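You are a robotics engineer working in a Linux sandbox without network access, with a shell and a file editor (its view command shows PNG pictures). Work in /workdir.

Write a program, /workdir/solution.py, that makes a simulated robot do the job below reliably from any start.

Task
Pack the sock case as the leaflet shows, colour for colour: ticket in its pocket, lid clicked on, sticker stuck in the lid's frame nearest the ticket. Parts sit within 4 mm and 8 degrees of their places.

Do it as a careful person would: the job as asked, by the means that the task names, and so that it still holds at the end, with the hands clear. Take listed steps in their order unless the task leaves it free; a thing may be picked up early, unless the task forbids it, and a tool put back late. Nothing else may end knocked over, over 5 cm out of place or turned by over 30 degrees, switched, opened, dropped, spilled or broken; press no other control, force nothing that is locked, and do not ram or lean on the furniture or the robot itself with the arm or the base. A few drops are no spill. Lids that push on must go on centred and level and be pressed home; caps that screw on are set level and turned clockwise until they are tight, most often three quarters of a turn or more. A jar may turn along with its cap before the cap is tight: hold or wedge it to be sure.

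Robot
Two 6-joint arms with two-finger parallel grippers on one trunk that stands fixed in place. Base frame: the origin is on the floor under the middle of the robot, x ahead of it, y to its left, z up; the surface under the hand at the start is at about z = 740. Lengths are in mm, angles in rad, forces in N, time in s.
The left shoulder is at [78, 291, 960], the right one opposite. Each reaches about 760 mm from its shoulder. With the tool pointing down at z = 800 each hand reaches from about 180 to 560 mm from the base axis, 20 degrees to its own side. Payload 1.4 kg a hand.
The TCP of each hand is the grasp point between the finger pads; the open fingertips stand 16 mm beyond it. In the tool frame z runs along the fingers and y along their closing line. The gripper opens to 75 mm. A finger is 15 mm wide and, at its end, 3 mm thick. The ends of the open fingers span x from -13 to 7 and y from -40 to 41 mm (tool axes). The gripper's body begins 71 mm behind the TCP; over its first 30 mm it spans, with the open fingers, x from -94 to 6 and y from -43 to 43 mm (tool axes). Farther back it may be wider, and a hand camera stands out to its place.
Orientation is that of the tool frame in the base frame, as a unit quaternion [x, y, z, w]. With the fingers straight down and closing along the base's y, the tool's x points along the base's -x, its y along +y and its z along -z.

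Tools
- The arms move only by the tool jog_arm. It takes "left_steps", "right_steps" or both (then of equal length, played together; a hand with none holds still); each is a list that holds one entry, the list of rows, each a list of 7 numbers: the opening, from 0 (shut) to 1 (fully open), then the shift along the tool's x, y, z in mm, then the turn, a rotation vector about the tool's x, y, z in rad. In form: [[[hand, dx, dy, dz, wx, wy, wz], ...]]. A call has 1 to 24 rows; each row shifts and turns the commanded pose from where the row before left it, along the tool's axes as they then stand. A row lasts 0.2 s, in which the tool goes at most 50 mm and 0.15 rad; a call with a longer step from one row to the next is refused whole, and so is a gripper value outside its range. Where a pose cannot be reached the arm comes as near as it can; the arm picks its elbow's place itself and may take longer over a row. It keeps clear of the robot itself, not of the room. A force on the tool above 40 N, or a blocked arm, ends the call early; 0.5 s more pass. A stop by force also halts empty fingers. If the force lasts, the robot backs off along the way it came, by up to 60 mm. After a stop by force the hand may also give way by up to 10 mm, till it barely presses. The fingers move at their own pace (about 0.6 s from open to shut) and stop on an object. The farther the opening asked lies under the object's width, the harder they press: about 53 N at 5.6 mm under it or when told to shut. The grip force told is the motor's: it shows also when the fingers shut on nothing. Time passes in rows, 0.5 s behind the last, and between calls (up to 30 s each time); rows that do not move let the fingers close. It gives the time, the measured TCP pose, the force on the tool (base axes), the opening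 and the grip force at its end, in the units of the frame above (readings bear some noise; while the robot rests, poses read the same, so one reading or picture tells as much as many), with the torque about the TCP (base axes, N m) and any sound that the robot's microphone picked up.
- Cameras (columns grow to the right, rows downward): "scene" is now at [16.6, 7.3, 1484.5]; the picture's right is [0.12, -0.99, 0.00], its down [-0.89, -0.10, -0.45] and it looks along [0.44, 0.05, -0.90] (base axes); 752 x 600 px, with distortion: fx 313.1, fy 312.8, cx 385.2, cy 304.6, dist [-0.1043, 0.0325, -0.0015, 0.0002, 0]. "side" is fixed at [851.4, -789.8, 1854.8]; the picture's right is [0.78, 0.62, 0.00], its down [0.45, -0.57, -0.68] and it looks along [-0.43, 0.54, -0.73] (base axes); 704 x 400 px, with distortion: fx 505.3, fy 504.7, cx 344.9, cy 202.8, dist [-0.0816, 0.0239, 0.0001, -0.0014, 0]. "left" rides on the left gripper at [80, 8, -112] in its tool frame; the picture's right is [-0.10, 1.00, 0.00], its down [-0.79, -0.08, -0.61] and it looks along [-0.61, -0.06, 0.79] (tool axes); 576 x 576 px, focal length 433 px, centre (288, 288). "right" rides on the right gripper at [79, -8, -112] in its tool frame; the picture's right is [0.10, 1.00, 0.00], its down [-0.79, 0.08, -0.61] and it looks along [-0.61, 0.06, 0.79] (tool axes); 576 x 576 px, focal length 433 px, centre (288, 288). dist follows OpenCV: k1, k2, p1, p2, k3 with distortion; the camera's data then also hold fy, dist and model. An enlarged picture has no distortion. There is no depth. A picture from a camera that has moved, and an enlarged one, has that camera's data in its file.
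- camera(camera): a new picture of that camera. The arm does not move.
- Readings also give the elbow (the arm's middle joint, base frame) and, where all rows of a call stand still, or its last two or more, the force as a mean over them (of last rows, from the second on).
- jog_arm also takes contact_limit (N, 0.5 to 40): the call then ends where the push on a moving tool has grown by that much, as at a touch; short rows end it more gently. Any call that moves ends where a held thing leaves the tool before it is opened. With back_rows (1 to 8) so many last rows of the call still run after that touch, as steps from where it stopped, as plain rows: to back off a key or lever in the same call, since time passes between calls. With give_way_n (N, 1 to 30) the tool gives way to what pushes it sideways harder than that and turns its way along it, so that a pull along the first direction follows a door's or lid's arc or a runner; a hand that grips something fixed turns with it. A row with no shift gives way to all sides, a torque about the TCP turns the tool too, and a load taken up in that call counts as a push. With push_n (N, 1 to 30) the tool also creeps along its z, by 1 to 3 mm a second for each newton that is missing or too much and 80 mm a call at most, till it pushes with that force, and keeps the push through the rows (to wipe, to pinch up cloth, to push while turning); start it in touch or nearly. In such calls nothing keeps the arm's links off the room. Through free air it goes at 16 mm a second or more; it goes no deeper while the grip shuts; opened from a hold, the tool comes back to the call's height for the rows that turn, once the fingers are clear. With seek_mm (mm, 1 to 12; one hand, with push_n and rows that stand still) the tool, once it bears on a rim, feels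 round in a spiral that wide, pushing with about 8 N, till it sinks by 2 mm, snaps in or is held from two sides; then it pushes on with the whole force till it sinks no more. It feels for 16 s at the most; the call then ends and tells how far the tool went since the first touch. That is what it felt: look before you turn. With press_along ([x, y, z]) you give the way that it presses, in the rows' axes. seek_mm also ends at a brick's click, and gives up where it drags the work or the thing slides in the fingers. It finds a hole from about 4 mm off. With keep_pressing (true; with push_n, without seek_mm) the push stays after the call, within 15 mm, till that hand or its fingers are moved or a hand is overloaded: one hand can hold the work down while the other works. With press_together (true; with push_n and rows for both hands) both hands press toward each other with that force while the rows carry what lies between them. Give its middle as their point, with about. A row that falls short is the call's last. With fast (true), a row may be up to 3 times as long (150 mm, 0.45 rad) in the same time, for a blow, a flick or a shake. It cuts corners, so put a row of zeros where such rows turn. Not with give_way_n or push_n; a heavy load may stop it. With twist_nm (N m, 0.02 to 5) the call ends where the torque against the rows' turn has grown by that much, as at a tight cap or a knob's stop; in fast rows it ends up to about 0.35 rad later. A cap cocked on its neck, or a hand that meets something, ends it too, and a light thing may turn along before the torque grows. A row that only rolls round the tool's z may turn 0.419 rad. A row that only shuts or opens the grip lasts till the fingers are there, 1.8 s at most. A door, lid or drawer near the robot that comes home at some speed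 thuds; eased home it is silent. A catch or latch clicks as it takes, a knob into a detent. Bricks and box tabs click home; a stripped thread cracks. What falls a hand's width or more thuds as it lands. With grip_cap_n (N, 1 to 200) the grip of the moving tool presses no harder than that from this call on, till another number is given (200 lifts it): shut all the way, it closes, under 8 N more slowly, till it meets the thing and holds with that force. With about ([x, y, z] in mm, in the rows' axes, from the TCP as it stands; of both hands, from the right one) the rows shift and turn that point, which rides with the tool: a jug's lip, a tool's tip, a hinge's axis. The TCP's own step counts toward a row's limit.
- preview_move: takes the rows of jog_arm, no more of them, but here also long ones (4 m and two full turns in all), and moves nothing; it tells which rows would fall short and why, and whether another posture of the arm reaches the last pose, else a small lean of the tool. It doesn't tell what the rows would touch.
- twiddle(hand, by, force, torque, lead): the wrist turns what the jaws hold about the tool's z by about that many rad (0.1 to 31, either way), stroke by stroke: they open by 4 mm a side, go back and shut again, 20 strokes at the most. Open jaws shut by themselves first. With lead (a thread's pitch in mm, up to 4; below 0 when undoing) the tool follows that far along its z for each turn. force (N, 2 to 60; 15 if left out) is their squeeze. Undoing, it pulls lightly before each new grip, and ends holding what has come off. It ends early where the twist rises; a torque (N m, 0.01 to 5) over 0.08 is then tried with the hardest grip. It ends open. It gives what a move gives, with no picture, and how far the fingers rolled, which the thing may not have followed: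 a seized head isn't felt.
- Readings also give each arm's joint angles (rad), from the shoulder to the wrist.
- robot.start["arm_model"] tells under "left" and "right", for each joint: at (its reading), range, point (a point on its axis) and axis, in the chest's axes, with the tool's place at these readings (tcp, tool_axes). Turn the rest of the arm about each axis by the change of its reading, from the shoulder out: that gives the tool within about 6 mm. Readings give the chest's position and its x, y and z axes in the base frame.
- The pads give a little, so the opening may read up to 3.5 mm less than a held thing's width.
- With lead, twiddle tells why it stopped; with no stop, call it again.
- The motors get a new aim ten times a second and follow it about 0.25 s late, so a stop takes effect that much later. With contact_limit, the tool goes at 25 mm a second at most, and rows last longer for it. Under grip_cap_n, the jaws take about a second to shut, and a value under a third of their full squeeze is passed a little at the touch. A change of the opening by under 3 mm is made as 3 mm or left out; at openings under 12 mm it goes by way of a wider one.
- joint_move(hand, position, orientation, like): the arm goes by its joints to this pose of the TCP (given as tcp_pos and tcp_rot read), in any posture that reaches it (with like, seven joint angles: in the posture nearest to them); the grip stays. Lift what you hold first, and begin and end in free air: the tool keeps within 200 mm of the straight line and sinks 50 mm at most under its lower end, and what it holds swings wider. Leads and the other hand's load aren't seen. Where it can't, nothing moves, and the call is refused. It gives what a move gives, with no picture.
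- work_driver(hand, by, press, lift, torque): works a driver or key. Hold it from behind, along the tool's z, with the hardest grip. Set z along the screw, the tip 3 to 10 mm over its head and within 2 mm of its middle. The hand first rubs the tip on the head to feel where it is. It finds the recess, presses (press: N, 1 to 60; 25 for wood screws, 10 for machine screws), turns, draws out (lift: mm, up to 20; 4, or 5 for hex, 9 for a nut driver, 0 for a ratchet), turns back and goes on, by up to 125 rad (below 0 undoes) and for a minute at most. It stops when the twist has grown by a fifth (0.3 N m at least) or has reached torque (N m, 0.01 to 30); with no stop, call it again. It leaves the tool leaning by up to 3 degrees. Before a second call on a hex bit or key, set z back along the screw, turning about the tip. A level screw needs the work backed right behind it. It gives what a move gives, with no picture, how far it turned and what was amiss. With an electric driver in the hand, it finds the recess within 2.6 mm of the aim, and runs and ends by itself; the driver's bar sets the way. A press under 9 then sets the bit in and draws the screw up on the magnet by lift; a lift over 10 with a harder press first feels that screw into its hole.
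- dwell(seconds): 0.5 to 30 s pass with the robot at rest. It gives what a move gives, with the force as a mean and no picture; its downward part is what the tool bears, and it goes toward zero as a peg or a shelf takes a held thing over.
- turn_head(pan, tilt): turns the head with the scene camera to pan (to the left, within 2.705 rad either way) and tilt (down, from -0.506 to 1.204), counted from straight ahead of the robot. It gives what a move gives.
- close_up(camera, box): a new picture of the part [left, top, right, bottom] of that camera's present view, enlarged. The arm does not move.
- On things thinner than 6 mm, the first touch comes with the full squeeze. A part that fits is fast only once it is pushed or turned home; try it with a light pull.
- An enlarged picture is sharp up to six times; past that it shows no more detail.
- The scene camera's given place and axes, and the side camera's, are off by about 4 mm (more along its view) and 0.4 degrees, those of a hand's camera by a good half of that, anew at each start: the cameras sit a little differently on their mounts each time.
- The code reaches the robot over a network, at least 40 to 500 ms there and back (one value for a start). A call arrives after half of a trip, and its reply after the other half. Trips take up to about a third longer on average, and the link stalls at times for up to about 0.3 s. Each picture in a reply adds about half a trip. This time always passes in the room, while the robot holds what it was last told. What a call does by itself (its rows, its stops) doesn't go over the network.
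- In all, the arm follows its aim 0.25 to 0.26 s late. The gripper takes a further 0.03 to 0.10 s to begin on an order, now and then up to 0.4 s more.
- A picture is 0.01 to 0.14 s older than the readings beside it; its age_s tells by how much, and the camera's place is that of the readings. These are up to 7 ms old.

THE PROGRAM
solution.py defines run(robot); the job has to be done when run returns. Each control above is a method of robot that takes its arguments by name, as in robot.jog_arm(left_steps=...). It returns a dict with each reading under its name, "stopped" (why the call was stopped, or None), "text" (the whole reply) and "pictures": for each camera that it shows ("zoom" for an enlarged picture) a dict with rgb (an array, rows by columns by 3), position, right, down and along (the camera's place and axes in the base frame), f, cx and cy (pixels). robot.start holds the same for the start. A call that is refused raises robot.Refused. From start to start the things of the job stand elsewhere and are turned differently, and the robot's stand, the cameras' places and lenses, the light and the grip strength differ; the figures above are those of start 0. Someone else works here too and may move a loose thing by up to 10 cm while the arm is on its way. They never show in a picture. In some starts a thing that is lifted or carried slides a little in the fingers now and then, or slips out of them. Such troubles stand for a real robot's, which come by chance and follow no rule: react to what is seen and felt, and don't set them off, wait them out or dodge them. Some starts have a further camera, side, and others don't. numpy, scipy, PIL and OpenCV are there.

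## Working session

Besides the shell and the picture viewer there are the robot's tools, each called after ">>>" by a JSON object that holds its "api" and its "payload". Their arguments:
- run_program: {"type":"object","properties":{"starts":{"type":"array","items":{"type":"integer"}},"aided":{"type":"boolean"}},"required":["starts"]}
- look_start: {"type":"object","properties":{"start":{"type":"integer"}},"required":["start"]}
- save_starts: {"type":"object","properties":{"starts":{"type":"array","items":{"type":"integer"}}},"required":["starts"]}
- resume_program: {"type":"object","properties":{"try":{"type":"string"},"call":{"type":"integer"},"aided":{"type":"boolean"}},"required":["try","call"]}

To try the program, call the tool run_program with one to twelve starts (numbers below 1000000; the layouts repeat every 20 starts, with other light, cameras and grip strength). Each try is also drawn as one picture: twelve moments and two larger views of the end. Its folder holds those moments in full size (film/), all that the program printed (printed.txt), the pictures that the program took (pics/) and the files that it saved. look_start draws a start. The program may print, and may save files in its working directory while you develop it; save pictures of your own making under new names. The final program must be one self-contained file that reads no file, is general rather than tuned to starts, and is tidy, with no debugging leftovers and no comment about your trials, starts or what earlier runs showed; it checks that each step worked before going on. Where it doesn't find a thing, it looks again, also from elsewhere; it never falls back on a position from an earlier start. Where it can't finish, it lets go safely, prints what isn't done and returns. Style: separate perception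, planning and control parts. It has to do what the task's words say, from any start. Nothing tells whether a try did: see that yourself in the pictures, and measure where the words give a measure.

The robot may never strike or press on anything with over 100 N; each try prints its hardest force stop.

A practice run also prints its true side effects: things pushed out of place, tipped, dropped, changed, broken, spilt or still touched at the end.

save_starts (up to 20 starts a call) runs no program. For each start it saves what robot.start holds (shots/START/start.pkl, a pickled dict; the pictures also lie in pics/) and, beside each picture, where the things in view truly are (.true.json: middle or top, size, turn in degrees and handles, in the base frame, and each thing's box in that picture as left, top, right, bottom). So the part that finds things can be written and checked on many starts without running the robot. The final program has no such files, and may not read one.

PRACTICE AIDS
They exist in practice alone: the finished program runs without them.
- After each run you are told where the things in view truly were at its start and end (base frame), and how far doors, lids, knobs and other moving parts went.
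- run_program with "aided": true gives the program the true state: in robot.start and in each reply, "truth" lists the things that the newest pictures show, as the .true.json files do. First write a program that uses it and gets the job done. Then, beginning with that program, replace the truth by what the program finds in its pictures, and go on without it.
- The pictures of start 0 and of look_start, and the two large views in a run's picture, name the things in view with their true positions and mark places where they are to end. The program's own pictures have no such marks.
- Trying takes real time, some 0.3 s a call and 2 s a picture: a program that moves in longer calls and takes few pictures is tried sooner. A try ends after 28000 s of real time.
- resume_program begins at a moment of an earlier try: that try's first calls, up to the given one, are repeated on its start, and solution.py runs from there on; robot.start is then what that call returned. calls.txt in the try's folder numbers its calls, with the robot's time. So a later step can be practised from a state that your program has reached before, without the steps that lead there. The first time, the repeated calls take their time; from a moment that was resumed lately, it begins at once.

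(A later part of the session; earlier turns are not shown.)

```bash
cd /workdir; cat src/d_shapes.py src/e_rolls.py src/f_calibration.py
```

```text
# ---------------------------------------------------------------------------------------------
# The things of the job. Each frame stands on the thing's underside, in its middle; the case's
# x points from the ticket pocket to the back wall, and a card's x is its normal.
# ---------------------------------------------------------------------------------------------

TABLE, MAT, MAT_EDGE = 740.0, 749.0, 108.0
CASE_INNER, CASE_OUTER, CASE_FLANGE = (86.05, 114.9), (88.8, 117.85), (95.15, 124.15)
CASE_FOOT, CASE_FLOOR, CASE_RIM, FLANGE_TOP, FLANGE_FOOT = 3.5, 4.0, 51.0, 40.2, 38.8
POCKET_FRONT, POCKET_HALF, POCKET_TOP = -110.95, 31.15, 29.0
SLOT_X, SLOT_HALF = (-107.7, -103.9), 27.3
POCKET = shift(np.mean(SLOT_X), 0, CASE_FLOOR)


def side_edge(axis, sign, half, z, falling, trim=8.0, step=5.0):
    """The edge along one side of a level rectangle."""
    out, along = np.eye(3)[axis] * sign, np.eye(3)[1 - axis] * half[1 - axis]
    middle = out * half[axis] + Z * z
    return edge(middle - along, middle + along, out * falling, step, trim)


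def silhouette(axis, sign, eye, candidates):
    """Of stacked rectangles (half sizes, height), the one that outlines this side."""
    return max(candidates, key=lambda c: (c[0][axis] - sign * eye[axis]) / max(eye[2] - c[1], 1))


def case_edges(eye):
    layers = [(CASE_OUTER, CASE_RIM), (CASE_FLANGE, FLANGE_TOP), (CASE_FLANGE, FLANGE_FOOT),
              (CASE_OUTER, CASE_FOOT)]
    edges = []
    for axis, sign in itertools.product((0, 1), (1, -1)):
        outline = side_edge(axis, sign, *silhouette(axis, sign, eye, layers), 1)
        if (axis, sign) == (0, -1):
            outline = outline[np.abs(outline[:, 1]) > POCKET_HALF + 8]
        edges += [outline, side_edge(axis, sign, CASE_INNER, CASE_RIM, -1, step=8.0)]
    if (eye[0] + CASE_FLANGE[0]) * (FLANGE_TOP - POCKET_TOP) < 6 * (eye[2] - FLANGE_TOP):
        for x, falling in zip(SLOT_X, (X, -X)):
            edges.append(edge((x, -SLOT_HALF, POCKET_TOP), (x, SLOT_HALF, POCKET_TOP), falling, 5, 3))
        for y in (-POCKET_HALF, POCKET_HALF):
            edges.append(edge((-102, y, POCKET_TOP), (POCKET_FRONT, y, POCKET_TOP), Y * np.sign(y), 2, 1.5))
    if eye[0] > POCKET_FRONT:
        edges.append(edge((POCKET_FRONT, -POCKET_HALF, POCKET_TOP),
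                          (POCKET_FRONT, POCKET_HALF, POCKET_TOP), -X, 5, 3))
    return np.vstack(edges)


CASE = Shape(case_edges, whiteness, 0.04)


def moved_edges(edges, T):
    R = T[:3, :3].T
    return np.hstack([apply(T, edges[:, :3]), edges[:, 3:6] @ R, edges[:, 6:9] @ R])


def box_outline(eye, low, high, step=4.0, trim=1.5):
    """The edges of a box that part a face seen from the eye from one that isn't."""
    bounds, edges = np.array([low, high], float), []
    for (a, b), i, j in itertools.product(((0, 1), (0, 2), (1, 2)), (0, 1), (0, 1)):
        seen_a, seen_b = ((eye[k] - bounds[n, k]) * (2 * n - 1) > 0 for k, n in ((a, i), (b, j)))
        if seen_a != seen_b:
            ends = bounds.copy()
            ends[:, a], ends[:, b] = bounds[i, a], bounds[j, b]
            out = np.eye(3)[a] * (2 * i - 1) + np.eye(3)[b] * (2 * j - 1)
            edges.append(edge(*ends, out, step, min(trim, np.abs(ends[1] - ends[0]).max() / 4)))
    return np.vstack(edges)


class Card:
    """A divider or the ticket: its size, its slot in the rack and how it shows in pictures."""

    def __init__(self, name, length, height, slot, insets, depth, racked, held):
        self.name, self.length, self.height, self.slot = name, length, height, slot
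        self.in_rack = shift(slot, 0, RACK_FLOOR)
        self.insets, self.depth = insets, depth
        self.low, self.high = np.array([-1, -length / 2, 0]), np.array([1, length / 2, height])
        self.racked = Shape(self.racked_edges, racked, 0.04)
        self.held = Shape(self.held_edges, held, 0.04)
        self.top = Shape(self.top_edges, held, 0.04)

    def held_edges(self, eye):
        """The outline, in which the short edges across the card count as much as long ones."""
        outline = box_outline(eye, self.low, self.high, 2.0)
        across = np.abs(outline[:, 3]) > 0.5
        return np.vstack([outline[~across]] + [outline[across]] * 5)

    def top_edges(self, eye):
        outline = self.held_edges(eye)
        return outline[outline[:, 2] > self.height - 15]

    def corners(self):
        return np.array(list(itertools.product(*zip(self.low, self.high))))

    def racked_edges(self, eye):
        outline = box_outline(eye, self.low, self.high, 3.0)
        clear = (np.abs(outline[:, 1]) > RACK_HALF[1] + 8) | (outline[:, 2] > RACK_TOP - RACK_FLOOR)
        top = [edge((x, self.low[1], self.height), (x, self.high[1], self.height), X * x, 7, 2)
               for x in (-1, 1)]
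        ends = [edge((-0.3, y, self.height), (0.3, y, self.height), Y * y, 0.3) for y in (self.low[1], self.high[1])]
        return np.vstack([outline[clear & (outline[:, 2] < self.height)]] + top + ends)


RACK_HALF, RACK_TOP, RACK_FLOOR = (72.5, 60.0), 18.0, 4.0
LONG_DIVIDERS = [Card("long divider", 228.0, 42.0, x, (30, 42), 17, tan, warmth) for x in (62.5, 37.5)]
SHORT_DIVIDERS = [Card("short divider", 169.0, 42.0, x, (28,), 17, tan, warmth) for x in (12.5, -12.5, -37.5)]
TICKET = Card("ticket", 52.0, 66.0, -62.5, (24,), 14, whiteness, whiteness)


def rack_shape(cards):
    """The rack with these dividers in it."""
    slots = [card.slot for card in cards]
    grooves = [edge((card.slot + x, -RACK_HALF[1], RACK_TOP), (card.slot + x, RACK_HALF[1], RACK_TOP),
                    -X * x, 8, 4) for card in LONG_DIVIDERS + SHORT_DIVIDERS for x in (-1.2, 1.2)]

    def edges(eye):
        parts = [moved_edges(card.racked_edges(apply(inverse(card.in_rack), eye)), card.in_rack)
                 for card in cards]
        base = np.vstack([box_outline(eye, (-RACK_HALF[0], -RACK_HALF[1], 0), (*RACK_HALF, RACK_TOP))] + grooves)
        clear = (base[:, 0] > max(slots, default=-np.inf) + 28) | (base[:, 0] < min(slots, default=0) - 28)
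        return np.vstack(parts + [base[clear]])

    return Shape(edges, tan, 0.04)


LID_HALF, LID_TOP, LID_SEAT = (92.3, 121.3), 39.5, FLANGE_TOP
FRAME_X, FRAME_HALF, FRAME_LINE = 52.0, (27.2, 42.2), 0.8
HANDLE_HALF, HANDLE_HEIGHT = (6.0, 44.5), 19.5


def lid_edges(eye):
    edges = []
    for x, axis, sign, falling in itertools.product((-FRAME_X, FRAME_X), (0, 1), (1, -1), (1, -1)):
        line = side_edge(axis, sign, np.add(FRAME_HALF, falling * FRAME_LINE), LID_TOP, falling, 4)
        edges.append(moved_edges(line, shift(x)))
    return np.vstack(edges)


def handle_edges(eye):
    return box_outline(eye, (-HANDLE_HALF[0], -HANDLE_HALF[1], LID_TOP),
                       (*HANDLE_HALF, LID_TOP + HANDLE_HEIGHT - 1), trim=3)


LID = Shape(lid_edges, blueness, 0.03)
HANDLE = Shape(handle_edges, blueness, 0.06)

STICKER_HALF, BLOCK_HALF, BLOCK_TOP = (22.0, 35.0), (28.8, 44.4), 50.0
STICKER_ON_BLOCK = shift(-17, 37.5, BLOCK_TOP + 0.5)
STICKER_EDGES = np.vstack([side_edge(axis, sign, STICKER_HALF, 0, 1, 2, 2.5)
                           for axis, sign in itertools.product((0, 1), (1, -1))])
STICKER = Shape(lambda eye: STICKER_EDGES, whiteness, 0.1)
STICKER_END = Shape(lambda eye: STICKER_EDGES[STICKER_EDGES[:, 1] < -10], paper, 0.1)
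BLOCK = Shape(lambda eye: box_outline(eye, (-BLOCK_HALF[0], -BLOCK_HALF[1], 0),
                                      (*BLOCK_HALF, BLOCK_TOP - 0.5), trim=4), warmth, 0.1)


def finger_corners(gap, sign):
    """One finger's outline in the tool frame: the pad's far side, then the back from the tip."""
    corners = np.array([(-32.3, 0, -20), (-16.4, 0, 4), (-5.4, 0, 16), (5.8, 0, 16),
                        (5.8, 2.7, 16), (5.8, 7.2, -10), (6.7, 16.3, -35)])
    return (corners + Y * (gap / 2 + 0.75)) * [1, sign, 1]


def finger_shape(gap):
    edges = []
    for sign in (1, -1):
        corners = finger_corners(gap, sign)
        ways = (sign * Y, sign * Y, sign * Y, -Z, -sign * Y, -sign * Y)
        edges += [edge(a, b, way, 2.5, 0.8) for a, b, way in zip(corners, corners[1:], ways)]
    return Shape(lambda eye: np.vstack(edges), brightness, 0.08)


def cover_gripper(view, hand, gap):
    """Masks the fingers and the gripper's body in the picture of the hand at this pose."""
    for sign in (1, -1):
        corners = finger_corners(gap, sign)
        root = [(-70, sign * gap / 2, -70), (8, sign * (gap / 2 + 36), -70)]
        view.cover(apply(hand, np.vstack([corners[:-1], root[0], corners[-2] - 50 * Z])), 7)
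        view.cover(apply(hand, np.vstack([corners[-2:], root])), 7)
    view.cover(apply(hand, [(x, y, z) for x, z in ((14, -66), (-60, -95)) for y in (-90, 90)]))


# ---------------------------------------------------------------------------------------------
# Rolls. A roll's frame lies in its middle; seen from its top, its groove winds out to the left.
# ---------------------------------------------------------------------------------------------

ROLL_RADIUS, ROLL_HALF = 23.5, 33.0
GROOVE_PITCH, GROOVE_START, GROOVE_TOP = 5.55, 6.4, 32.5
FLAP_ANGLE, BEVEL, BAND_HALF = 1.38, (1.3, 2.5), 6.5
HUES = {"blue": (-0.27, -0.08, 0.34), "red": (0.54, -0.29, -0.24), "teal": (-0.49, 0.23, 0.26),
        "yellow": (0.40, 0.22, -0.62), "grey": (0.0, 0.0, 0.0)}
BAND_HUE = (0.09, 0.03, -0.12)


class Roll:
    """A standing roll; upside down, its groove winds in the sense -1."""

    def __init__(self, colour, T, sense):
        self.colour, self.T, self.sense = colour, T, sense


def lying(middle, yaw):
    """The pose of a roll on its side, its top toward the yaw."""
    return level(*middle, yaw) @ turn(Y * np.pi / 2)


def roll_outline(T, radius=ROLL_RADIUS, half=ROLL_HALF):
    angles = np.linspace(0, 2 * np.pi, 16, endpoint=False)
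    return apply(T, [(radius * np.cos(a), radius * np.sin(a), z) for a in angles for z in (-half, half)])


def ring_edges(radius, z, angles, outward, upward):
    out = np.c_[np.cos(angles), np.sin(angles), 0 * angles]
    return np.c_[out * np.reshape(radius, (-1, 1)) + Z * z, np.cross(Z, out), outward * out + upward * Z]


def cloth_radius(angles):
    return ROLL_RADIUS + 0.3 - GROOVE_PITCH * ((FLAP_ANGLE - angles) % (2 * np.pi)) / (2 * np.pi)


def roll_edges(eye):
    """The far rim of a roll's top, and on its near side the band's edges and the lower rim."""
    toward, away = np.arctan2(eye[1], eye[0]), np.hypot(eye[0], eye[1])
    half = np.arccos(min(ROLL_RADIUS / away, 1))
    steep = np.arctan2(away, eye[2] - ROLL_HALF) < np.arctan2(*BEVEL)
    inset, drop = (0, BEVEL[1]) if steep else (BEVEL[0], 0)
    near = toward + np.linspace(-0.8, 0.8, 25) * half
    far = toward + np.pi + np.linspace(-1, 1, 31) * (np.pi - half)
    side = np.abs(np.sin(far - toward)) ** 4
    top = ring_edges(cloth_radius(far) - inset * (1 - side), 0, far, 1, 0)
    top[:, 2] = ROLL_HALF - drop * (1 - side) - BEVEL[1] * side
    return np.vstack([top, ring_edges(cloth_radius(near) - inset, drop - ROLL_HALF, near, 1, 0)]
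                     + [ring_edges(ROLL_RADIUS, up * BAND_HALF, near, 0, -up) for up in (1, -1)])


def cloth_likeness(view, T):
    """A feature that is highest for the colour which the picture has on the side of a roll at T."""
    toward = apply(inverse(T), view.eye) * (1, 1, 0)
    side = lattice((-4, 0, 4), (-4, 0, 4), (16, 19, 22)) + 20 * toward / np.linalg.norm(toward)
    cloth = np.median(np.log(view.sample(view.rgb, apply(T, side)) + 8.0), axis=0)

    def likeness(rgb):
        off = np.log(rgb + 8) - cloth.astype(np.float32)
        light = off.mean(-1)
        hue = cv2.GaussianBlur(off - light[..., None], (0, 0), 0.7)
        return -np.linalg.norm(hue, axis=-1) - 0.2 * np.abs(light)

    return likeness


def roll_shape(view, T, sense):
    mirror = np.array([1, sense, 1])
    return Shape(lambda eye: roll_edges(eye * mirror) * np.tile(mirror, 3), cloth_likeness(view, T), 0.04)


def hull_pixels(view, points, count):
    """Pixels spaced evenly round the outline of the convex body that these points span."""
    hull = cv2.convexHull(view.project(points).astype(np.float32))[:, 0]
    ring = np.vstack([hull, hull[:1]])
    way = np.r_[0, np.cumsum(np.linalg.norm(np.diff(ring, axis=0), axis=1))]
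    return np.stack([np.interp(np.arange(count) * way[-1] / count, way, side) for side in ring.T], 1)


def lying_pixels(view, T):
    """Pixels on the cloth of a lying roll, on its band, and round about it."""
    eye = apply(inverse(T), view.eye)
    near = np.arctan2(eye[1], eye[0]) + np.linspace(-1.15, 1.15, 9)
    cloth, band = (np.vstack([ring_edges(radius, z, near, 0, 0)[:, :3] for z in heights])
                   for radius, heights in ((20, (-30, -25, -19, -13, 13, 19, 25, 30)), (ROLL_RADIUS, (-4, -2, 0, 2, 4))))
    end = ring_edges(17, np.sign(eye[2]) * (ROLL_HALF - 1), np.arange(16) * np.pi / 8, 0, 0)[:, :3]
    around = [hull_pixels(view, roll_outline(T, *size), 40) for size in ((25, 36), (29, 39))]
    return view.project(apply(T, np.vstack([cloth, end]))), view.project(apply(T, band)), np.vstack(around)


def tint(rgb):
    """Colour on a scale of ratios, on which lightness counts for little."""
    shade = np.log(rgb + 8)
    return shade - 0.85 * shade.mean(-1, keepdims=True)


def parting(cloth, other):
    """How cleanly two sets of colours fall apart, from 0 to 1, for each row of them."""
    start = cloth.mean(1, keepdims=True)
    way = other.mean(1, keepdims=True) - start
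    way /= (np.linalg.norm(way, axis=-1, keepdims=True) + 0.02) ** 2
    low, high = (np.clip((((part - start) * way).sum(-1) - 0.2) / 0.6, 0, 1).mean(1) for part in (cloth, other))
    return high - low


def fit_lying(view, middle, yaws, reach):
    """The lying roll near a point that best parts its cloth from its band and the ground: (fit, pose)."""
    steps = np.linspace(-reach, reach, 15)
    shifts = lattice(steps, steps, (0,))
    moved = (view.project(middle + shifts) - view.project(middle))[:, None]
    fits = np.zeros((len(yaws), len(shifts)))
    for k, yaw in enumerate(yaws):
        parts = lying_pixels(view, lying(middle, yaw))
        if all(view.shows(uv).mean() > 0.5 for uv in parts):
            cloth, band, ground = (read_pixels(view.feature(tint), uv[view.shows(uv)] + moved) for uv in parts)
            fits[k] = (parting(cloth, band) + parting(cloth, ground)) / 2
    best = np.exp((fits - fits.max()) / 0.008)
    best /= best.sum()
    yaw = np.angle(best.sum(1) @ np.exp(2j * (yaws - yaws.mean()))) / 2 + yaws.mean()
    return fits.max(), lying(middle + best.sum(0) @ shifts, yaw)


def refine_lying(view, T, reach):
    """Fits a lying roll near a pose: (fit, pose)."""
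    for reach, swing in ((reach, 20), (4, 8)):
        yaws = np.arctan2(T[1, 2], T[0, 2]) + np.linspace(-swing, swing, 9) * DEG
        fit, T = fit_lying(view, T[:3, 3], yaws, reach)
    return fit, T


def find_lying(view, T, half, colour, ground):
    """Lying rolls of a colour round a pose, as (fit, pose); ground(point) is the height under them."""
    shade = np.log((cv2.GaussianBlur(view.rgb, (0, 0), 1) + 8.0) / (view.white + 8)).astype(np.float32)
    light = shade.mean(-1)
    hues, hue = shade - light[..., None], np.array(HUES.get(colour, HUES["grey"]), np.float32)
    cloth = np.clip(1.5 - np.linalg.norm(hues - hue, axis=-1) / (0.09 + 0.3 * np.linalg.norm(hue)), 0, 1)
    if colour not in HUES:
        cloth *= (light > -0.8) == (colour == "white")
    grid, uv = plan_pixels(view, T, half, 4.0)
    filled = cv2.blur(read_pixels(cloth, uv) * view.shows(uv), (11, 11))
    amount = cv2.GaussianBlur(filled - cv2.blur(filled, (31, 31)), (0, 0), 2)
    for i, j in np.argwhere((amount == ndimage.maximum_filter(amount, 15)) & (amount > 0.12)):
        middle = apply(T, grid[i, j])
        middle[2] = ground(middle) + ROLL_RADIUS
        fit, roll = refine_lying(view, fit_lying(view, middle, np.arange(0, 180, 12) * DEG, 24)[1], 6)
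        body, band, _ = lying_pixels(view, roll)
        if (np.median(read_pixels(cloth, body)) > 0.3 and np.median(read_pixels(light, band)) > -1
                and np.linalg.norm(np.median(read_pixels(hues, band), axis=0) - BAND_HUE) < 0.13):
            yield fit, roll


def top_evidence(view, T):
    """Above zero if the groove in a lying roll's end shows that its top lies as in the pose."""
    facing = np.sign(apply(inverse(T), view.eye)[2])
    end = T @ turn(X * np.pi * (facing < 0)) @ shift(z=GROOVE_TOP)
    plain, mirrored = (max([strength for strength, _ in find_spirals(view, end, (7, 7), sense, 0.0)], default=0)
                       for sense in (1, -1))
    return facing * (plain - mirrored)


def plan_pixels(view, T, half, step):
    """A grid on the x-y plane of a pose: its points in that frame and their pixels."""
    xs, ys = (np.arange(-h, h + step / 2, step) for h in half)
    grid = np.stack([*np.meshgrid(xs, ys, indexing="ij"), np.zeros((len(xs), len(ys)))], -1)
    return grid, view.project(apply(T, grid))


def find_spirals(view, T, half, sense=1, least=0.3, step=0.7):
    """Spirals of one sense on the x-y plane of a pose, as (strength, pose), the clearest first."""
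    grid, uv = plan_pixels(view, T, np.add(half, 20), step)
    image, shown = read_pixels(view.feature(brightness), uv), view.shows(uv)
    detail = image - cv2.GaussianBlur(image, (0, 0), 2 / step)
    detail = shown * detail / np.sqrt(cv2.GaussianBlur(detail ** 2, (0, 0), 2 / step) + 0.01 ** 2)
    x, y = np.mgrid[-27:28, -27:28] * step
    r = np.hypot(x, y)
    ring = (r > 4) & (r < 18.5)
    wave = ring * np.exp(1j * (2 * np.pi * (r - GROOVE_START) / GROOVE_PITCH - sense * np.arctan2(y, x)))
    response = -fftconvolve(detail, wave[::-1, ::-1], "same") * np.sqrt(2) / ring.sum()
    strength = np.abs(response)
    peaks = np.argwhere((strength == ndimage.maximum_filter(strength, int(50 / step))) & (strength > least))
    found = []
    for i, j in peaks:
        cap = np.maximum(strength - 0.85 * strength[i, j], 0) * (np.linalg.norm(grid - grid[i, j], axis=-1) < 3)
        middle = np.tensordot(cap, grid, 2) / cap.sum()
        found.append((strength[i, j], T @ level(*middle, -sense * np.angle(response[i, j]))))
    return sorted(found, key=lambda spiral: -spiral[0])


def roll_colour(view, top):
    """The colour's name of the roll whose end lies at this pose."""
    grid, uv = plan_pixels(view, top, (46, 46), 1.0)
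    radius, pixels = np.linalg.norm(grid, axis=-1), read_pixels(view.rgb, uv) + 8.0
    shade = np.log(np.percentile(pixels[radius < 17], 65, axis=0) / (view.white + 8))
    name = min(HUES, key=lambda name: np.linalg.norm(shade - shade.mean() - HUES[name]))
    if name != "grey":
        return name
    around = np.log(np.median(pixels[(radius > 34) & (radius < 46)]) / (view.white.mean() + 8))
    return "white" if shade.mean() - around / 2 > -0.45 else "black"


def case_white(view, case):
    """The colour that the case's rim has in the picture."""
    half = np.add(CASE_INNER, CASE_OUTER) / 2
    rim = np.vstack([side_edge(axis, sign, half, CASE_RIM, 1)[:, :3]
                     for axis, sign in itertools.product((0, 1), (1, -1))])
    uv = view.project(apply(case, rim))
    return np.percentile(read_pixels(view.rgb, uv)[view.shows(uv)], 70, axis=0)


class Calibration:
    """Where a hand truly is at given joint readings, learnt from its camera's views of the case."""

    OFFSETS = np.array([1.0, 1.5, 1.5, 3.0, 3.0, 3.0]) * DEG
    SAG = np.array([0.6, 0.6, 0.6, 0.6]) * DEG
    STAND = np.array([5.0, 5.0, 3.0, 0.3 * DEG, 0.3 * DEG, 0.3 * DEG])
    MOUNT = np.array([0.4, 0.4, 0.4, 0.3 * DEG, 0.3 * DEG, 0.3 * DEG])
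    SCATTER = np.array([0.6, 0.6, 0.6, 0.2 * DEG, 0.2 * DEG, 0.2 * DEG])
    SIGMA = np.r_[OFFSETS, SAG, STAND, MOUNT]

    def __init__(self, kinematics):
        self.kinematics = kinematics
        self.x = np.zeros(len(self.SIGMA))
        self.root = np.eye(len(self.SIGMA))
        self.seen = []

    @property
    def offsets(self):
        return self.x[:6] * self.OFFSETS

    def hand(self, q, x=None):
        offsets, sag, stand, mount = np.split((self.x if x is None else x) * self.SIGMA, (6, 10, 16))
        levers = -self.kinematics.jacobian(q, (-44, 0, -100))[..., 2, :] / (1, 400, 300, 140, 70, 1)
        T = self.kinematics.forward(q + offsets + np.r_[0, sag, 0] * levers)
        base = pose(p=self.kinematics.base)
        return displaced(base, stand) @ inverse(base) @ T @ pose(rot(mount[3:]), mount[:3])

    def joints(self, T):
        """The joint readings at which the hand is truly at T."""
        aim = self.kinematics.solve(T)
        q = aim - self.offsets
        for _ in range(3):
            q = q + aim - self.kinematics.solve(self.hand(q))
        return q

    def doubt(self, q):
        """Square root of the covariance of the hand's twist."""
        T = self.hand(q)
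        slope = np.stack([difference(T, self.hand(q, self.x + 0.01 * column)) * 100
                          for column in self.root.T], 1)
        return np.linalg.cholesky(slope @ slope.T + np.diag(self.SCATTER ** 2))

    def learn(self, q, T, cov):
        self.seen.append((q, T, np.linalg.inv(np.linalg.cholesky(cov + np.diag(self.SCATTER ** 2)))))
        result = least_squares(lambda x: np.concatenate(
            [x] + [weight @ difference(T, self.hand(q, x)) for q, T, weight in self.seen]), self.x)
        self.x = result.x
        self.root = np.linalg.cholesky(np.linalg.inv(result.jac.T @ result.jac))


def corrected_eye(view, seen):
    """The pose that puts the scene camera's case level on the mat, and the correction for it."""
    ray = seen[:3, 3] - view.eye
    case = level(*(view.eye + ray * (MAT - view.eye[2]) / ray[2]), heading(seen))
    return case, case @ inverse(seen)
```

```bash
cd /workdir; cat src/g_planning.py
```

```text
# =============================================================================================
# Planning
# =============================================================================================


def lattice(xs, ys, zs):
    return np.array(list(itertools.product(xs, ys, zs)), float)


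GRIPPER_BODY = np.vstack([
    lattice((-94, -69, -44, -19, 6), (-43, -21, 0, 21, 43), (-71, -101)),
    lattice((-76, -44, -12), (-32, 0, 32), (-130, -165, -200)),
    lattice((30, 60), (-25, 0, 25), (-112,)),
    [(x, y, z) for x, z in ((97, -99), (111, -117), (77, -143)) for y in (-30, 0, 30)]])
FINGERTIP = np.array([-1.5, 0.0, 13.0])
CARD_GAP, RIM_GAP, HANDLE_GAP, STICKER_GAP, ROLL_GAPS = 16.0, 20.0, 34.0, 50.0, (68.0, 58.0)
DIVIDER_WIDTHS, PAPER_WIDTHS, HANDLE_WIDTHS, ROLL_WIDTHS = (0.45, 4), (-1, 4), (9, 20), (34, 53)
ROLL_GRIP, LID_LIFTS = 12.0, (40, 45)


def finger_points(gap):
    upper = np.array([(7.3, 26, -52), (8, 36, -70), (-30, 18, -70), (-50, 0, -45)]) + Y * gap / 2
    return np.vstack([finger_corners(gap, 1), finger_corners(gap, -1), upper, upper * [1, -1, 1]])


class Obstacle:
    """A box on a pose, which a radius widens and rounds in plan; fingers may enter a hollow one."""

    def __init__(self, T, half, height, radius=0.0, hollow=False):
        self.T, self.half, self.height = T, np.array(half, float), height
        self.radius, self.hollow = radius, hollow

    def distance(self, points):
        local = apply(inverse(self.T), points)
        dx, dy = np.abs(local[..., 0]) - self.half[0], np.abs(local[..., 1]) - self.half[1]
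        plan = (np.hypot(np.maximum(dx, 0), np.maximum(dy, 0)) + np.minimum(np.maximum(dx, dy), 0)
                - self.radius)
        up = np.abs(local[..., 2] - self.height / 2) - self.height / 2
        return np.hypot(np.maximum(plan, 0), np.maximum(up, 0)) + np.minimum(np.maximum(plan, up), 0)


ROBOT_BODY = [Obstacle(shift(0, 0, 600), (164, 400), 262), Obstacle(shift(0, 0, 850), (60, 50), 700)] + [
    Obstacle(shift(60, y, 850), (0, 0), 160, 64) for y in (-300, 300)]
MAT_TOP = Obstacle(shift(0, 0, 0), (2000, 2000), MAT)


def clearance(poses, points, obstacles, enough=25.0):
    """For each hand pose, the least distance of these tool points from the obstacles."""
    least = np.full(len(poses), enough)
    placed = points @ np.swapaxes(poses[:, :3, :3], 1, 2) + poses[:, None, :3, 3]
    middle, size = placed.mean(1), np.linalg.norm(points - points.mean(0), axis=1).max()
    for obstacle in obstacles:
        near = obstacle.distance(middle) < size + enough
        least[near] = np.minimum(least[near], obstacle.distance(placed[near]).min(1, initial=enough))
    return least


def merit(arm, poses, gap, obstacles, lifts=(0,)):
    """How well an arm takes each hand pose and those straight over it: 1 is easy, 0 is just so."""
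    lifted = np.array([raised(poses, lift) for lift in lifts])
    flat, fingers = lifted.reshape(-1, 4, 4), finger_points(gap)
    merits = arm.room(flat) / 0.25 - 1
    near = np.flatnonzero(merits > -1.4)
    q = arm.calibration.joints(flat[near])
    merits[near] = np.min([
        (arm.kinematics.room(q) - 0.04) / 0.25, (arm.kinematics.spare_reach(q) - 1) / 24,
        (clearance(arm.kinematics.forward(q), np.vstack([GRIPPER_BODY, fingers]), ROBOT_BODY) - 1) / 12,
        (clearance(flat[near], GRIPPER_BODY, obstacles + [MAT_TOP]) - 3) / 15,
        clearance(flat[near], fingers, [o for o in obstacles if not o.hollow]) / 9], 0)
    for failed in arm.failures:
        alike = (flat[:, :3, :3] * failed[:3, :3]).sum((1, 2)) > 1 + 2 * np.cos(20 * DEG)
        merits = np.minimum(merits, 1) - 0.6 * (alike & (np.linalg.norm((flat - failed)[:, :2, 3], axis=1) < 30))
    return np.minimum(merits, 1).reshape(lifted.shape[:-2]).min(0)


def raised(T, height):
    return shift(z=height) @ T


class Move:
    """A way to take a thing from one place to another: the hand's poses at both ends."""

    def __init__(self, score, merit, arm, pick, place):
        self.score, self.merit, self.arm, self.pick, self.place = score, merit, arm, pick, place


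def plan_move(arms, picks, places, costs, gaps, lifts, obstacles):
    """The best move, where picks[g] and places[g] hold the hand's possible poses with grasp g."""
    moves, start = [], picks[0][0][:3, 3]
    for rank, arm in enumerate(sorted(arms, key=lambda arm: np.linalg.norm(arm.kinematics.base - start))):
        ends = []
        for poses, gap, lift in zip((picks, places), gaps, lifts):
            merits = merit(arm, np.asarray(poses), gap, obstacles, (0, lift))
            twist = np.abs(arm.kinematics.solve(np.asarray(poses))[..., 4:]).sum(-1)
            scores = np.where(merits > 0, merits - 0.12 * twist, merits - 9)
            ends.append((scores.max(1), scores.argmax(1), merits))
        (first, i, pick_merits), (second, j, place_merits) = ends
        scores = np.minimum(first, second) + 0.2 * (first + second) - costs - 0.7 * rank
        g = int(scores.argmax())
        moves.append(Move(scores[g], min(pick_merits[g, i[g]], place_merits[g, j[g]]), arm,
                          picks[g][i[g]], places[g][j[g]]))
    return max(moves, key=lambda move: move.score)


def plan_view(arm, target, yaw, distance, obstacles, lowest=880.0):
    """A hand pose, near the given yaw and distance, whose camera looks at the target."""
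    sight = np.array([-0.5, 0.0, 0.866])
    poses, costs = [], []
    for swing, pitch, farther in itertools.product((0, -15, 15, -30, 30, -50, 50), range(-20, 41, 5),
                                                   (0, -30, 40, 80, 130)):
        T = tool(yaw + swing * DEG, pitch * DEG)
        T[:3, 3] = target - T[:3, :3] @ (sight * (distance + farther) + arm.mount[:3, 3])
        poses.append(T)
        costs.append(abs(swing) / 60 + abs(pitch - 10) / 100 + abs(farther) / 200)
    poses = np.array(poses)
    merits = merit(arm, poses, arm.gap, obstacles)
    scores = np.where((merits > 0) & (poses[:, 2, 3] >= lowest), merits - costs, -np.inf)
    return poses[scores.argmax()] if np.isfinite(scores.max()) else None


def top_grasp(top, yaw, pitch, depth):
    """The hand over a point of a thing's top, its fingers' lowest corner that far under it."""
    T = tool(yaw, pitch) @ pose(p=-FINGERTIP)
    return pose(p=top - Z * (depth + apply(T, finger_corners(0, 1)[1:4])[:, 2].min())) @ T


def plan_ridge(arms, holds, depth, source, targets, gap, lifts, obstacles):
    """A move of a thing held across a ridge along its y; holds are (point of the top, end, cost).

    The hand's camera looks along the ridge toward that end.
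    """
    picks, places, costs = [], [], []
    for (top, end, cost), pitch in itertools.product(holds, range(-25, 51, 5)):
        grasp = top_grasp(np.array(top, float), -end * np.pi / 2, pitch * DEG, depth)
        picks.append([source @ grasp])
        places.append([target @ grasp for target in targets])
        costs.append(cost + abs(pitch - 8) / 100)
    return plan_move(arms, picks, places, np.array(costs), (gap, gap), lifts, obstacles)


def either_way(T):
    return [T, T @ turn(Z * np.pi)]


def plan_card(arms, card, source, targets, obstacles):
    """A card is held near the end that the camera looks at."""
    holds = [((0, end * (card.length / 2 - inset), card.height), end, abs(inset - card.insets[0]) / 100)
             for end in (1, -1) for inset in card.insets]
    return plan_ridge(arms, holds, card.depth, source, targets, CARD_GAP, (50, 60), obstacles)


def plan_lid(arms, source, targets, lifts, obstacles):
    holds = [((0, along, LID_TOP + HANDLE_HEIGHT), end, abs(along) / 60)
             for end in (1, -1) for along in (0, -15, 15)]
    return plan_ridge(arms, holds, 15, source, targets, HANDLE_GAP, lifts, obstacles)


def plan_case_slide(arms, case, goal, obstacles):
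    """The case is slid by the rim of a side wall."""
    quarter = turn(Z * np.pi / 2)
    holds = [((side * (CASE_INNER[1] + CASE_OUTER[1]) / 2, along, CASE_RIM), end, abs(along) / 100)
             for side in (1, -1) for end in (1, -1) for along in (0, 30, 55)]
    return plan_ridge(arms, holds, 8, case @ quarter, [goal @ quarter], RIM_GAP, (30, 30), obstacles)


def plan_rack_slide(arms, rack, card, goal, obstacles):
    """The rack is slid by the middle of a divider that stands in it."""
    holds = [((0, 0, card.height), end, 0) for end in (1, -1)]
    return plan_ridge(arms, holds, 22, rack @ card.in_rack, [goal @ card.in_rack], CARD_GAP, (40, 40), obstacles)


def plan_room(arms, case, lid, rack, block, obstacles):
    """Short slides, as (thing, goal), that bring the case's far side and the ticket within reach."""
    goals = []
    if plan_lid(arms, lid, either_way(case @ shift(z=LID_SEAT)), LID_LIFTS, obstacles).merit < 0.3:
        free = POCKET_FRONT - apply(inverse(case), block[:3, 3])[0] - BLOCK_HALF[0]
        nearer = np.clip(free - 10, 0, 28)
        goals.append(("case", case @ level(-nearer, -np.sqrt(38 ** 2 - nearer ** 2), 0, -7 * DEG)))
    elif plan_card(arms, TICKET, rack @ TICKET.in_rack, [case @ POCKET], obstacles).merit < 0.3:
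        farther = np.clip(211 - (rack @ TICKET.in_rack)[0, 3], 10, 35)
        free = apply(inverse(rack), lid[:3, 3])[0] - LID_HALF[0] - RACK_HALF[0]
        if free < farther + 6:
            goals.append(("lid", shift(farther + 9 - free) @ lid))
        goals.append(("rack", shift(farther) @ rack))
    return goals


def scooping(sticker, tilt, y, z, gap):
    """The hand, tilted from level, with its lower fingertip at y and z of the sticker's frame."""
    sideways = pose(np.array([-X, -Z, -Y]).T)
    return sticker @ shift(0, y, z) @ turn(X * tilt) @ sideways @ shift(0, -gap / 2, -16)


def plan_press(arms, first, last, obstacles):
    """The shut fingertips go to two points and those between them, turned alike."""
    ways = list(itertools.product(range(0, 360, 15), range(0, 46, 5)))
    picks, places = ([[top_grasp(point, yaw * DEG, pitch * DEG, 0)] for yaw, pitch in ways]
                     for point in (first, last))
    return plan_move(arms, picks, places, np.array(ways)[:, 1] / 100, (0, 0), (40, 40), obstacles)


def plan_roll(arms, source, targets, obstacles):
    """A standing roll is held round its top, at one pitch from start to end."""
    pitches = np.arange(-30, 56, 5)
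    grasps = np.array([[top_grasp(Z * ROLL_HALF, yaw * DEG, pitch * DEG, 20) for yaw in range(0, 360, 15)]
                       for pitch in pitches])
    places = np.concatenate([pose(p=target) @ grasps for target in targets], 1)
    return plan_move(arms, pose(p=source) @ grasps, places, np.abs(pitches - 5) / 100,
                     ROLL_GAPS, (60, 75), obstacles)


def plan_righting(arm, source, spots, obstacles):
    """Stands a lying roll on one of the spots; if the wrist can't, lays it there so that it then can.

    Returns the move and the roll's pose at its end. Fingers that come askew turn the roll square.
    """
    ways = np.array(list(itertools.product((0, 180), range(-55, 56, 5), (8, -8, -20))))
    grasps = np.array([[turn(-Y * np.pi / 2) @ top_grasp(X * along + Z * ROLL_RADIUS, (yaw + askew) * DEG, pitch * DEG, 33)
                        for askew in (0, -15, 15)] for yaw, pitch, along in ways])
    places = list(itertools.product(spots, np.arange(0, 360, 15) * DEG))
    standing = np.array([level(*spot, MAT + ROLL_HALF, yaw) for spot, yaw in places])
    laid = np.array([lying((*spot, MAT + ROLL_RADIUS), yaw) for spot, yaw in places])

    def merits(poses):
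        twist = np.abs(arm.kinematics.solve(poses)[..., 4:]).sum(-1)
        return merit(arm, poses, arm.FULL_GAP, obstacles, (0, 55)) - 0.02 * twist

    picks, stands = merits(source @ grasps), merits(standing @ grasps[:, :1])
    askew = (picks - (0, 0.4, 0.4)).argmax(1)
    picks = np.take_along_axis(picks, askew[:, None], 1)
    targets, ends = standing, stands
    if np.minimum(picks, stands).max() < 0.3:
        lays = merits(laid @ grasps[:, :1])
        rightable = np.minimum(lays, stands.max(1, keepdims=True))[ways[:, 2] > 0].max(0)
        targets, ends = laid, np.minimum(lays, rightable)
    scores = np.minimum(picks, ends) + 0.1 * (picks + ends) - (0.3 * (askew > 0) - ways[:, 2] / 100)[:, None]
    g, t = np.unravel_index(scores.argmax(), scores.shape)
    return Move(scores[g, t], min(picks[g, 0], ends[g, t]), arm, source @ grasps[g, askew[g]],
                targets[t] @ grasps[g, 0]), targets[t]


def roll_obstacle(T, hollow=False):
    return Obstacle(pose(p=T[:3, 3] - Z * ROLL_HALF), (0, 0), 2 * ROLL_HALF, ROLL_RADIUS, hollow)
```

```bash
cd /workdir; cat src/h_control.py
```

```text
# =============================================================================================
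# Control
# =============================================================================================


class Trouble(Exception):
    """A step didn't go as it should."""


def reading(reply, side):
    return pose(Rotation.from_quat(reply[side + "_tcp_rot"]).as_matrix(), reply[side + "_tcp_pos"])


class Trail:
    """How far each joint stays behind its command: a bias that goes with posture, and friction."""

    FRICTION = np.array([5.5, 22.0, 14.0, 13.0, 12.0, 12.0]) * 1e-3

    def __init__(self):
        self.x = np.c_[np.zeros(6), self.FRICTION]
        self.cov = np.tile(np.diag([0.008, 0.002]) ** 2, (6, 1, 1))

    def expected(self, way):
        return self.x[:, 0] + way * self.x[:, 1]

    def learn(self, way, trail, sliding, travelled):
        """One step of a Kalman filter, for the joints that were sliding their way."""
        self.cov[:, 0, 0] += 0.002 ** 2 + 0.012 ** 2 * travelled
        H = np.c_[np.ones(6), way]
        PH = np.einsum("nij,nj->ni", self.cov, H)
        gain = PH * (sliding / ((H * PH).sum(1) + 0.002 ** 2))[:, None]
        self.x += gain * (trail - self.expected(way))[:, None]
        self.cov -= gain[:, :, None] * PH[:, None]
        self.x = np.clip(self.x, [-0.045, 0.003], np.c_[np.full(6, 0.045), 1.6 * self.FRICTION])


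class Arm:
    """One arm, moved in true poses; its joints' friction and play are met by commanding past each aim.

    motors holds the joints' readings, q the angles of the links, which lag them by the play.
    """

    STIFFNESS = np.array([55.0, 55.0, 55.0, 11.0, 11.0, 10.0]) * 1e3
    PLAY = np.array([2.9, 1.3, 0.5, 0.8, 2.7, 1.0]) * 1e-3
    FULL_GAP = 75.0

    def __init__(self, robot, side):
        self.robot, self.side = robot, side
        self.kinematics = Kinematics(robot.start["arm_model"][side])
        self.calibration = Calibration(self.kinematics)
        self.command = reading(robot.start, side)
        self.given_mount = inverse(self.command) @ View(robot.start["pictures"][side]).T
        self.mount = self.given_mount
        self.opening, self.white = 1.0, None
        self.trail, self.failures, self.clicks = Trail(), [], 0
        self.way, self.q = np.zeros(6), self.kinematics.solve(self.command)
        self.note(robot.start)

    def turn_to(self, T):
        self.motors = self.kinematics.solve(T)
        self.q = np.clip(self.q, self.motors - self.PLAY, self.motors + self.PLAY)

    def note(self, reply):
        self.turn_to(reading(reply, self.side))
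        self.elbow = reply[self.side + "_joint angles"][3]
        self.gap = reply[self.side + "_finger_gap"]
        self.force = np.array(reply[self.side + "_ft_force"])
        self.text = reply.get("text", "")
        sounds = self.text.partition("heard:")[2].split("\n")[0]
        self.clicks += "snap" in sounds or "click" in sounds
        self.time = reply["time_s"]  #D
        Arm.truth = reply.get("truth")  #D

    def holds(self):
        return self.opening == 0

    @property
    def pose(self):
        return self.calibration.hand(self.q)

    def room(self, poses):
        return self.kinematics.room(self.kinematics.solve(poses) - self.calibration.offsets)

    def look(self):
        """A picture from the hand's camera, posed where that truly is, the gripper masked."""
        view = View(self.robot.camera(camera=self.side)["pictures"][self.side], self.white)
        self.turn_to(view.reported @ inverse(self.given_mount))
        view.T = (self.pose @ self.mount @ inverse(self.given_mount)
                  @ inverse(self.kinematics.forward(self.motors)) @ view.reported)
        cover_gripper(view, self.pose, self.gap)
        return view

    def doubt(self, point):
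        """Square root of the covariance of the error with which a thing at this point is seen."""
        return 1.3 * carry(point - self.pose[:3, 3]) @ self.calibration.doubt(self.q)

    def jog(self, rows, **options):
        reply = self.robot.jog_arm(**{self.side + "_steps": [rows]}, **options)
        self.note(reply)
        for line in self.text.split("\n"):  #D
            if not line.startswith(("left_", "right_", "left joints", "right joints", "time_s", "chest", "head", "stops so far")): print("   !", line[:300])  #D
        return reply

    def send(self, aims, gap=None, **options):
        """Commands these joint angles in turn, as rows; the fingers go evenly to the gap."""
        limits, rows = self.kinematics.limits, []
        first, last = self.opening, self.opening if gap is None else gap / self.FULL_GAP
        for k, q in enumerate(aims):
            self.opening = first + (last - first) * min((k + 1) / max(len(aims) - 2, 1), 1)
            aim = self.kinematics.forward(np.clip(q, limits[:, 0] + 0.02, limits[:, 1] - 0.02))
            twist = difference(self.command, aim)
            count = int(max(np.linalg.norm(twist[:3]) / 48, np.linalg.norm(twist[3:]) / 0.145)) + 1
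            for _ in range(count):
                axes = self.command[:3, :3].T / count
                rows.append([self.opening, *(axes @ twist[:3]).tolist(), *(axes @ twist[3:]).tolist()])
                self.command = displaced(self.command, twist / count)
        for first in range(0, len(rows), 24):
            stopped = self.jog(rows[first:first + 24], **options)["stopped"]
            if stopped:
                self.rest()
                raise Trouble(f"the {self.side} arm was stopped: {stopped}")
            if "out of reach" in self.text:
                self.fall_short(aims[-1], first + 24 < len(rows))

    def fall_short(self, aim, midway):
        """The robot has kept the hand from its command; a few millimetres don't matter."""
        self.command = self.kinematics.forward(self.motors + self.trail.expected(self.way))
        if midway or np.linalg.norm((self.kinematics.forward(aim) - self.command)[:3, 3]) > 9:
            self.failures.append(self.calibration.hand(aim))
            raise Trouble(f"the {self.side} arm can't reach there")

    def press(self, limit, point=(0, 0, 0)):
        """Presses straight down, harder and harder, till something clicks or the force is reached."""
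        start, clicks = self.motors, self.clicks
        slack = start + self.trail.expected(0)
        bend = -self.kinematics.jacobian(start, point)[2] / self.STIFFNESS
        for force in np.arange(6.0, 2 * limit, 3.0):
            self.send([slack + bend * (force - 1.5), slack + bend * force])
            print("   press", force, self.force, xyt(inverse(self.calibration.hand(start)) @ self.pose))  #D
            if self.clicks > clicks or np.linalg.norm(self.force) > limit:
                break
        self.way = np.zeros(6)
        self.send([slack + bend * force * share for share in (0.7, 0.4, 0.2, 0, 0)])

    def drag(self, T, within=2.5, most=55.0):
        """Slides a light load, commanding as far past the pose as the hand stays behind it."""
        self.move(T, step=5, free=False)
        for _ in range(5):
            behind = difference(self.pose, T) * (1, 1, 0, 0, 0, 1)
            print("   drag", np.round(behind * (1, 1, 1, 57, 57, 57), 1), self.force)  #D
            most -= np.linalg.norm(behind[:2])
            if most < 0 or np.linalg.norm(behind * (1, 1, 0, 0, 0, 80)) < within:
                break
            command = self.kinematics.solve(self.command)
            step = self.calibration.joints(displaced(self.pose, behind)) - self.q
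            self.send([command + step * share for share in (0.2, 0.4, 0.6, 0.8, 0.8, 0.8, 0.8)])

    def relax(self):
        """Stays where it is and stops pressing on what it touches."""
        self.way = np.zeros(6)
        self.send([self.motors + self.trail.expected(0)] * 2)

    def restate(self, q):
        """In free air, commands these joint angles outright, whatever the command had come to."""
        self.command = self.kinematics.forward(q)
        self.note(self.robot.joint_move(
            hand=self.side, position=self.command[:3, 3].tolist(), like=self.kinematics.readings(q),
            orientation=Rotation.from_matrix(self.command[:3, :3]).as_quat().tolist()))

    def inward(self, T):
        way = (self.kinematics.base - T[:3, 3]) * (1, 1, 0)
        return way / np.linalg.norm(way)

    def come_free(self):
        """Takes the hand a little up and toward the middle of its reach."""
        T = self.kinematics.forward(self.motors)
        self.rest()
        way = self.inward(T) * np.sign(np.pi / 2 - self.motors[2])
        self.restate(self.kinematics.solve(pose(p=25 * way + 20 * Z) @ T))

    def rest(self):
        """Takes the pose that the arm has come to as its command."""
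        self.command, self.way = self.kinematics.forward(self.motors), np.zeros(6)

    def follow(self, path, free=True, **options):
        """Follows joint angles; in free air it learns how far the joints trail their commands."""
        if min(self.kinematics.room(np.array(path))) < min(0.0, self.kinematics.room(self.q)) - 0.06:
            self.failures.append(self.calibration.hand(path[-1]))
            raise Trouble(f"the {self.side} arm can't reach there")
        last, run, aims = self.q.copy(), np.zeros(6), []
        for q in path:
            step = np.where(np.abs(q - last) > 0.0015, q - last, 0)
            run = np.where(step * self.way < 0, 0, run) + np.abs(step)
            self.way = np.where(step != 0, np.sign(step), self.way)
            last += step
            aims.append(q + self.way * self.PLAY + self.trail.expected(self.way))
        travelled = np.abs(path[-1] - self.q).max()
        self.send(aims + aims[-1:] * 3, **options)
        self.q = np.where(run > 0.015, self.motors - self.way * self.PLAY, self.q)
        if free:
            trail = self.kinematics.solve(self.command) - self.motors
            if np.abs(trail).max() > 0.09 or self.elbow < self.kinematics.BEND:
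                print("   ASTRAY", np.round(trail * 1e3), xyt(self.command), self.text.replace("\n", " | "))  #D
                self.failures.append(self.calibration.hand(path[-1]))
                self.come_free()
                raise Trouble(f"the {self.side} arm didn't get where it was sent")
            self.trail.learn(self.way, trail, run > 0.015, travelled)

    def line(self, start, end, step):
        twist = difference(start, end)
        count = int(max(np.linalg.norm(twist[:3]) / step, np.linalg.norm(twist[3:]) * 250 / step)) + 1
        return [self.calibration.joints(displaced(start, twist * (k + 1) / count)) for k in range(count)]

    def move(self, *poses, step=20.0, **options):
        """Moves the hand in straight lines through these poses."""
        path = []
        for start, end in zip((self.pose,) + poses, poses):
            path += path[-1:] + self.line(start, end, step)
        self.follow(path, **options)

    def travel(self, T, height):
        """Takes the hand up to a height, round to over the pose and down to it."""
        (over_start, start), (over_end, end) = (self.aloft(P, max(height, P[2, 3])) for P in (self.pose, T))
        qa, qb = self.calibration.joints(start), self.calibration.joints(end)
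        count = int(max(np.linalg.norm(difference(start, end)[:3]) / 30, np.abs(qb - qa).max() / 0.11)) + 1
        path = self.line(self.pose, over_start, 20.0) + self.line(over_start, start, 15.0)
        for share in np.r_[1:count, count - np.array([0.55, 0.3, 0.17, 0.08, 0])] / count:
            q = qa + (qb - qa) * share
            P = self.calibration.hand(q)
            floor = start[2, 3] + (end[2, 3] - start[2, 3]) * share
            path.append(q if P[2, 3] >= floor else self.calibration.joints(self.highest(P, floor)))
        self.follow(path + self.line(end, over_end, 12.0) + self.line(over_end, T, 20.0))

    def carry(self, T, height):
        """Like travel, but in straight lines, so that what the hand holds stays level."""
        (over_start, start), (over_end, end) = (self.aloft(P, max(height, P[2, 3])) for P in (self.pose, T))
        self.move(over_start, start, end, over_end, T, step=14)

    def aloft(self, T, height):
        """The way from T to a height: straight up, and on toward the shoulder where the reach ends."""
        over = self.highest(T, height)
        poses = np.array([pose(p=self.inward(T) * nearer + Z * (height - T[2, 3])) @ T
                          for nearer in range(0, 121, 8)])
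        fits = np.flatnonzero(self.room(poses) > 0.06)
        return over, poses[fits[0]] if len(fits) else over

    def highest(self, T, height):
        """The pose straight over T that comes nearest to the height."""
        poses = np.array([raised(T, up) for up in np.linspace(0, height - T[2, 3], 20)])
        fits = self.room(poses) > min(0.06, self.room(T) - 0.001)
        return poses[np.flatnonzero(np.cumprod(fits))[-1]]

    def settle(self, T, within, point=(0, 0, 0), axes=np.eye(4), tries=10):
        """Creeps to a pose till a point of the hand is within (mm, degrees; along axes) of its aim."""
        weight = np.kron(np.eye(2), axes[:3, :3].T) / (np.array(within) * np.repeat((1, DEG), 3))[:, None]
        at = pose(p=point)
        trace = []  #D
        for attempt in range(tries + 1):
            error = weight @ difference(self.pose @ at, T @ at)
            trace.append((np.round(error * within, 1), np.round(1e3 * (self.kinematics.solve(self.command) - self.motors)), self.force))  #D
            if np.abs(error).max() < 1 or attempt == tries:
                if attempt >= 6: [print("        ", *t) for t in trace]  #D
                print("     settle", attempt, np.round(error * within, 1))  #D
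                return np.abs(error).max() < 1
            J = weight @ self.kinematics.jacobian(self.q, point)
            active = np.ones(6, bool)
            for _ in range(2):
                A = J * active
                step = np.linalg.solve(A.T @ A + np.eye(6) / 0.012 ** 2, A.T @ error)
                active &= (step * self.way > 0) | (np.abs(step) > 0.0012)
            self.way = np.where(active, np.sign(step), self.way)
            before = self.motors
            step = active * (self.q + 0.85 * step + self.way * self.PLAY - before)
            resting = np.clip(self.kinematics.solve(self.command) - before,
                              self.trail.expected(-0.8), self.trail.expected(0.8))
            aim = before + step + np.where(active, self.trail.expected(self.way), resting)
            self.send([aim] * 3)
            stuck = self.way * (self.motors - before) < 0.3 * np.abs(step) - 0.0005
            self.trail.learn(self.way, aim - self.motors + 0.002 * stuck * self.way, active, 0)

    def grip(self, gap, force=200.0):
        self.opening = min(gap / self.FULL_GAP, 1.0)
        self.jog([[self.opening, 0, 0, 0, 0, 0, 0]] * 3, grip_cap_n=force)


class SceneCamera:
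    """Close-ups from the head's camera, posed where that truly is."""

    def __init__(self, robot):
        self.robot = robot
        self.whole = View(robot.start["pictures"]["scene"])
        self.correction, self.white = np.eye(4), None

    def look(self, T, half, height=60.0):
        """A close-up of the box that stands on the pose."""
        corners = apply(inverse(self.correction) @ T,
                        lattice((-half[0], 0, half[0]), (-half[1], 0, half[1]), (0, height)))
        uv = np.clip(self.whole.project(corners), 0, self.whole.size)
        box = np.r_[uv.min(0), uv.max(0)].tolist()
        view = View(self.robot.close_up(camera="scene", box=box)["pictures"]["zoom"], self.white)
        view.T = self.correction @ view.reported
        return view
```

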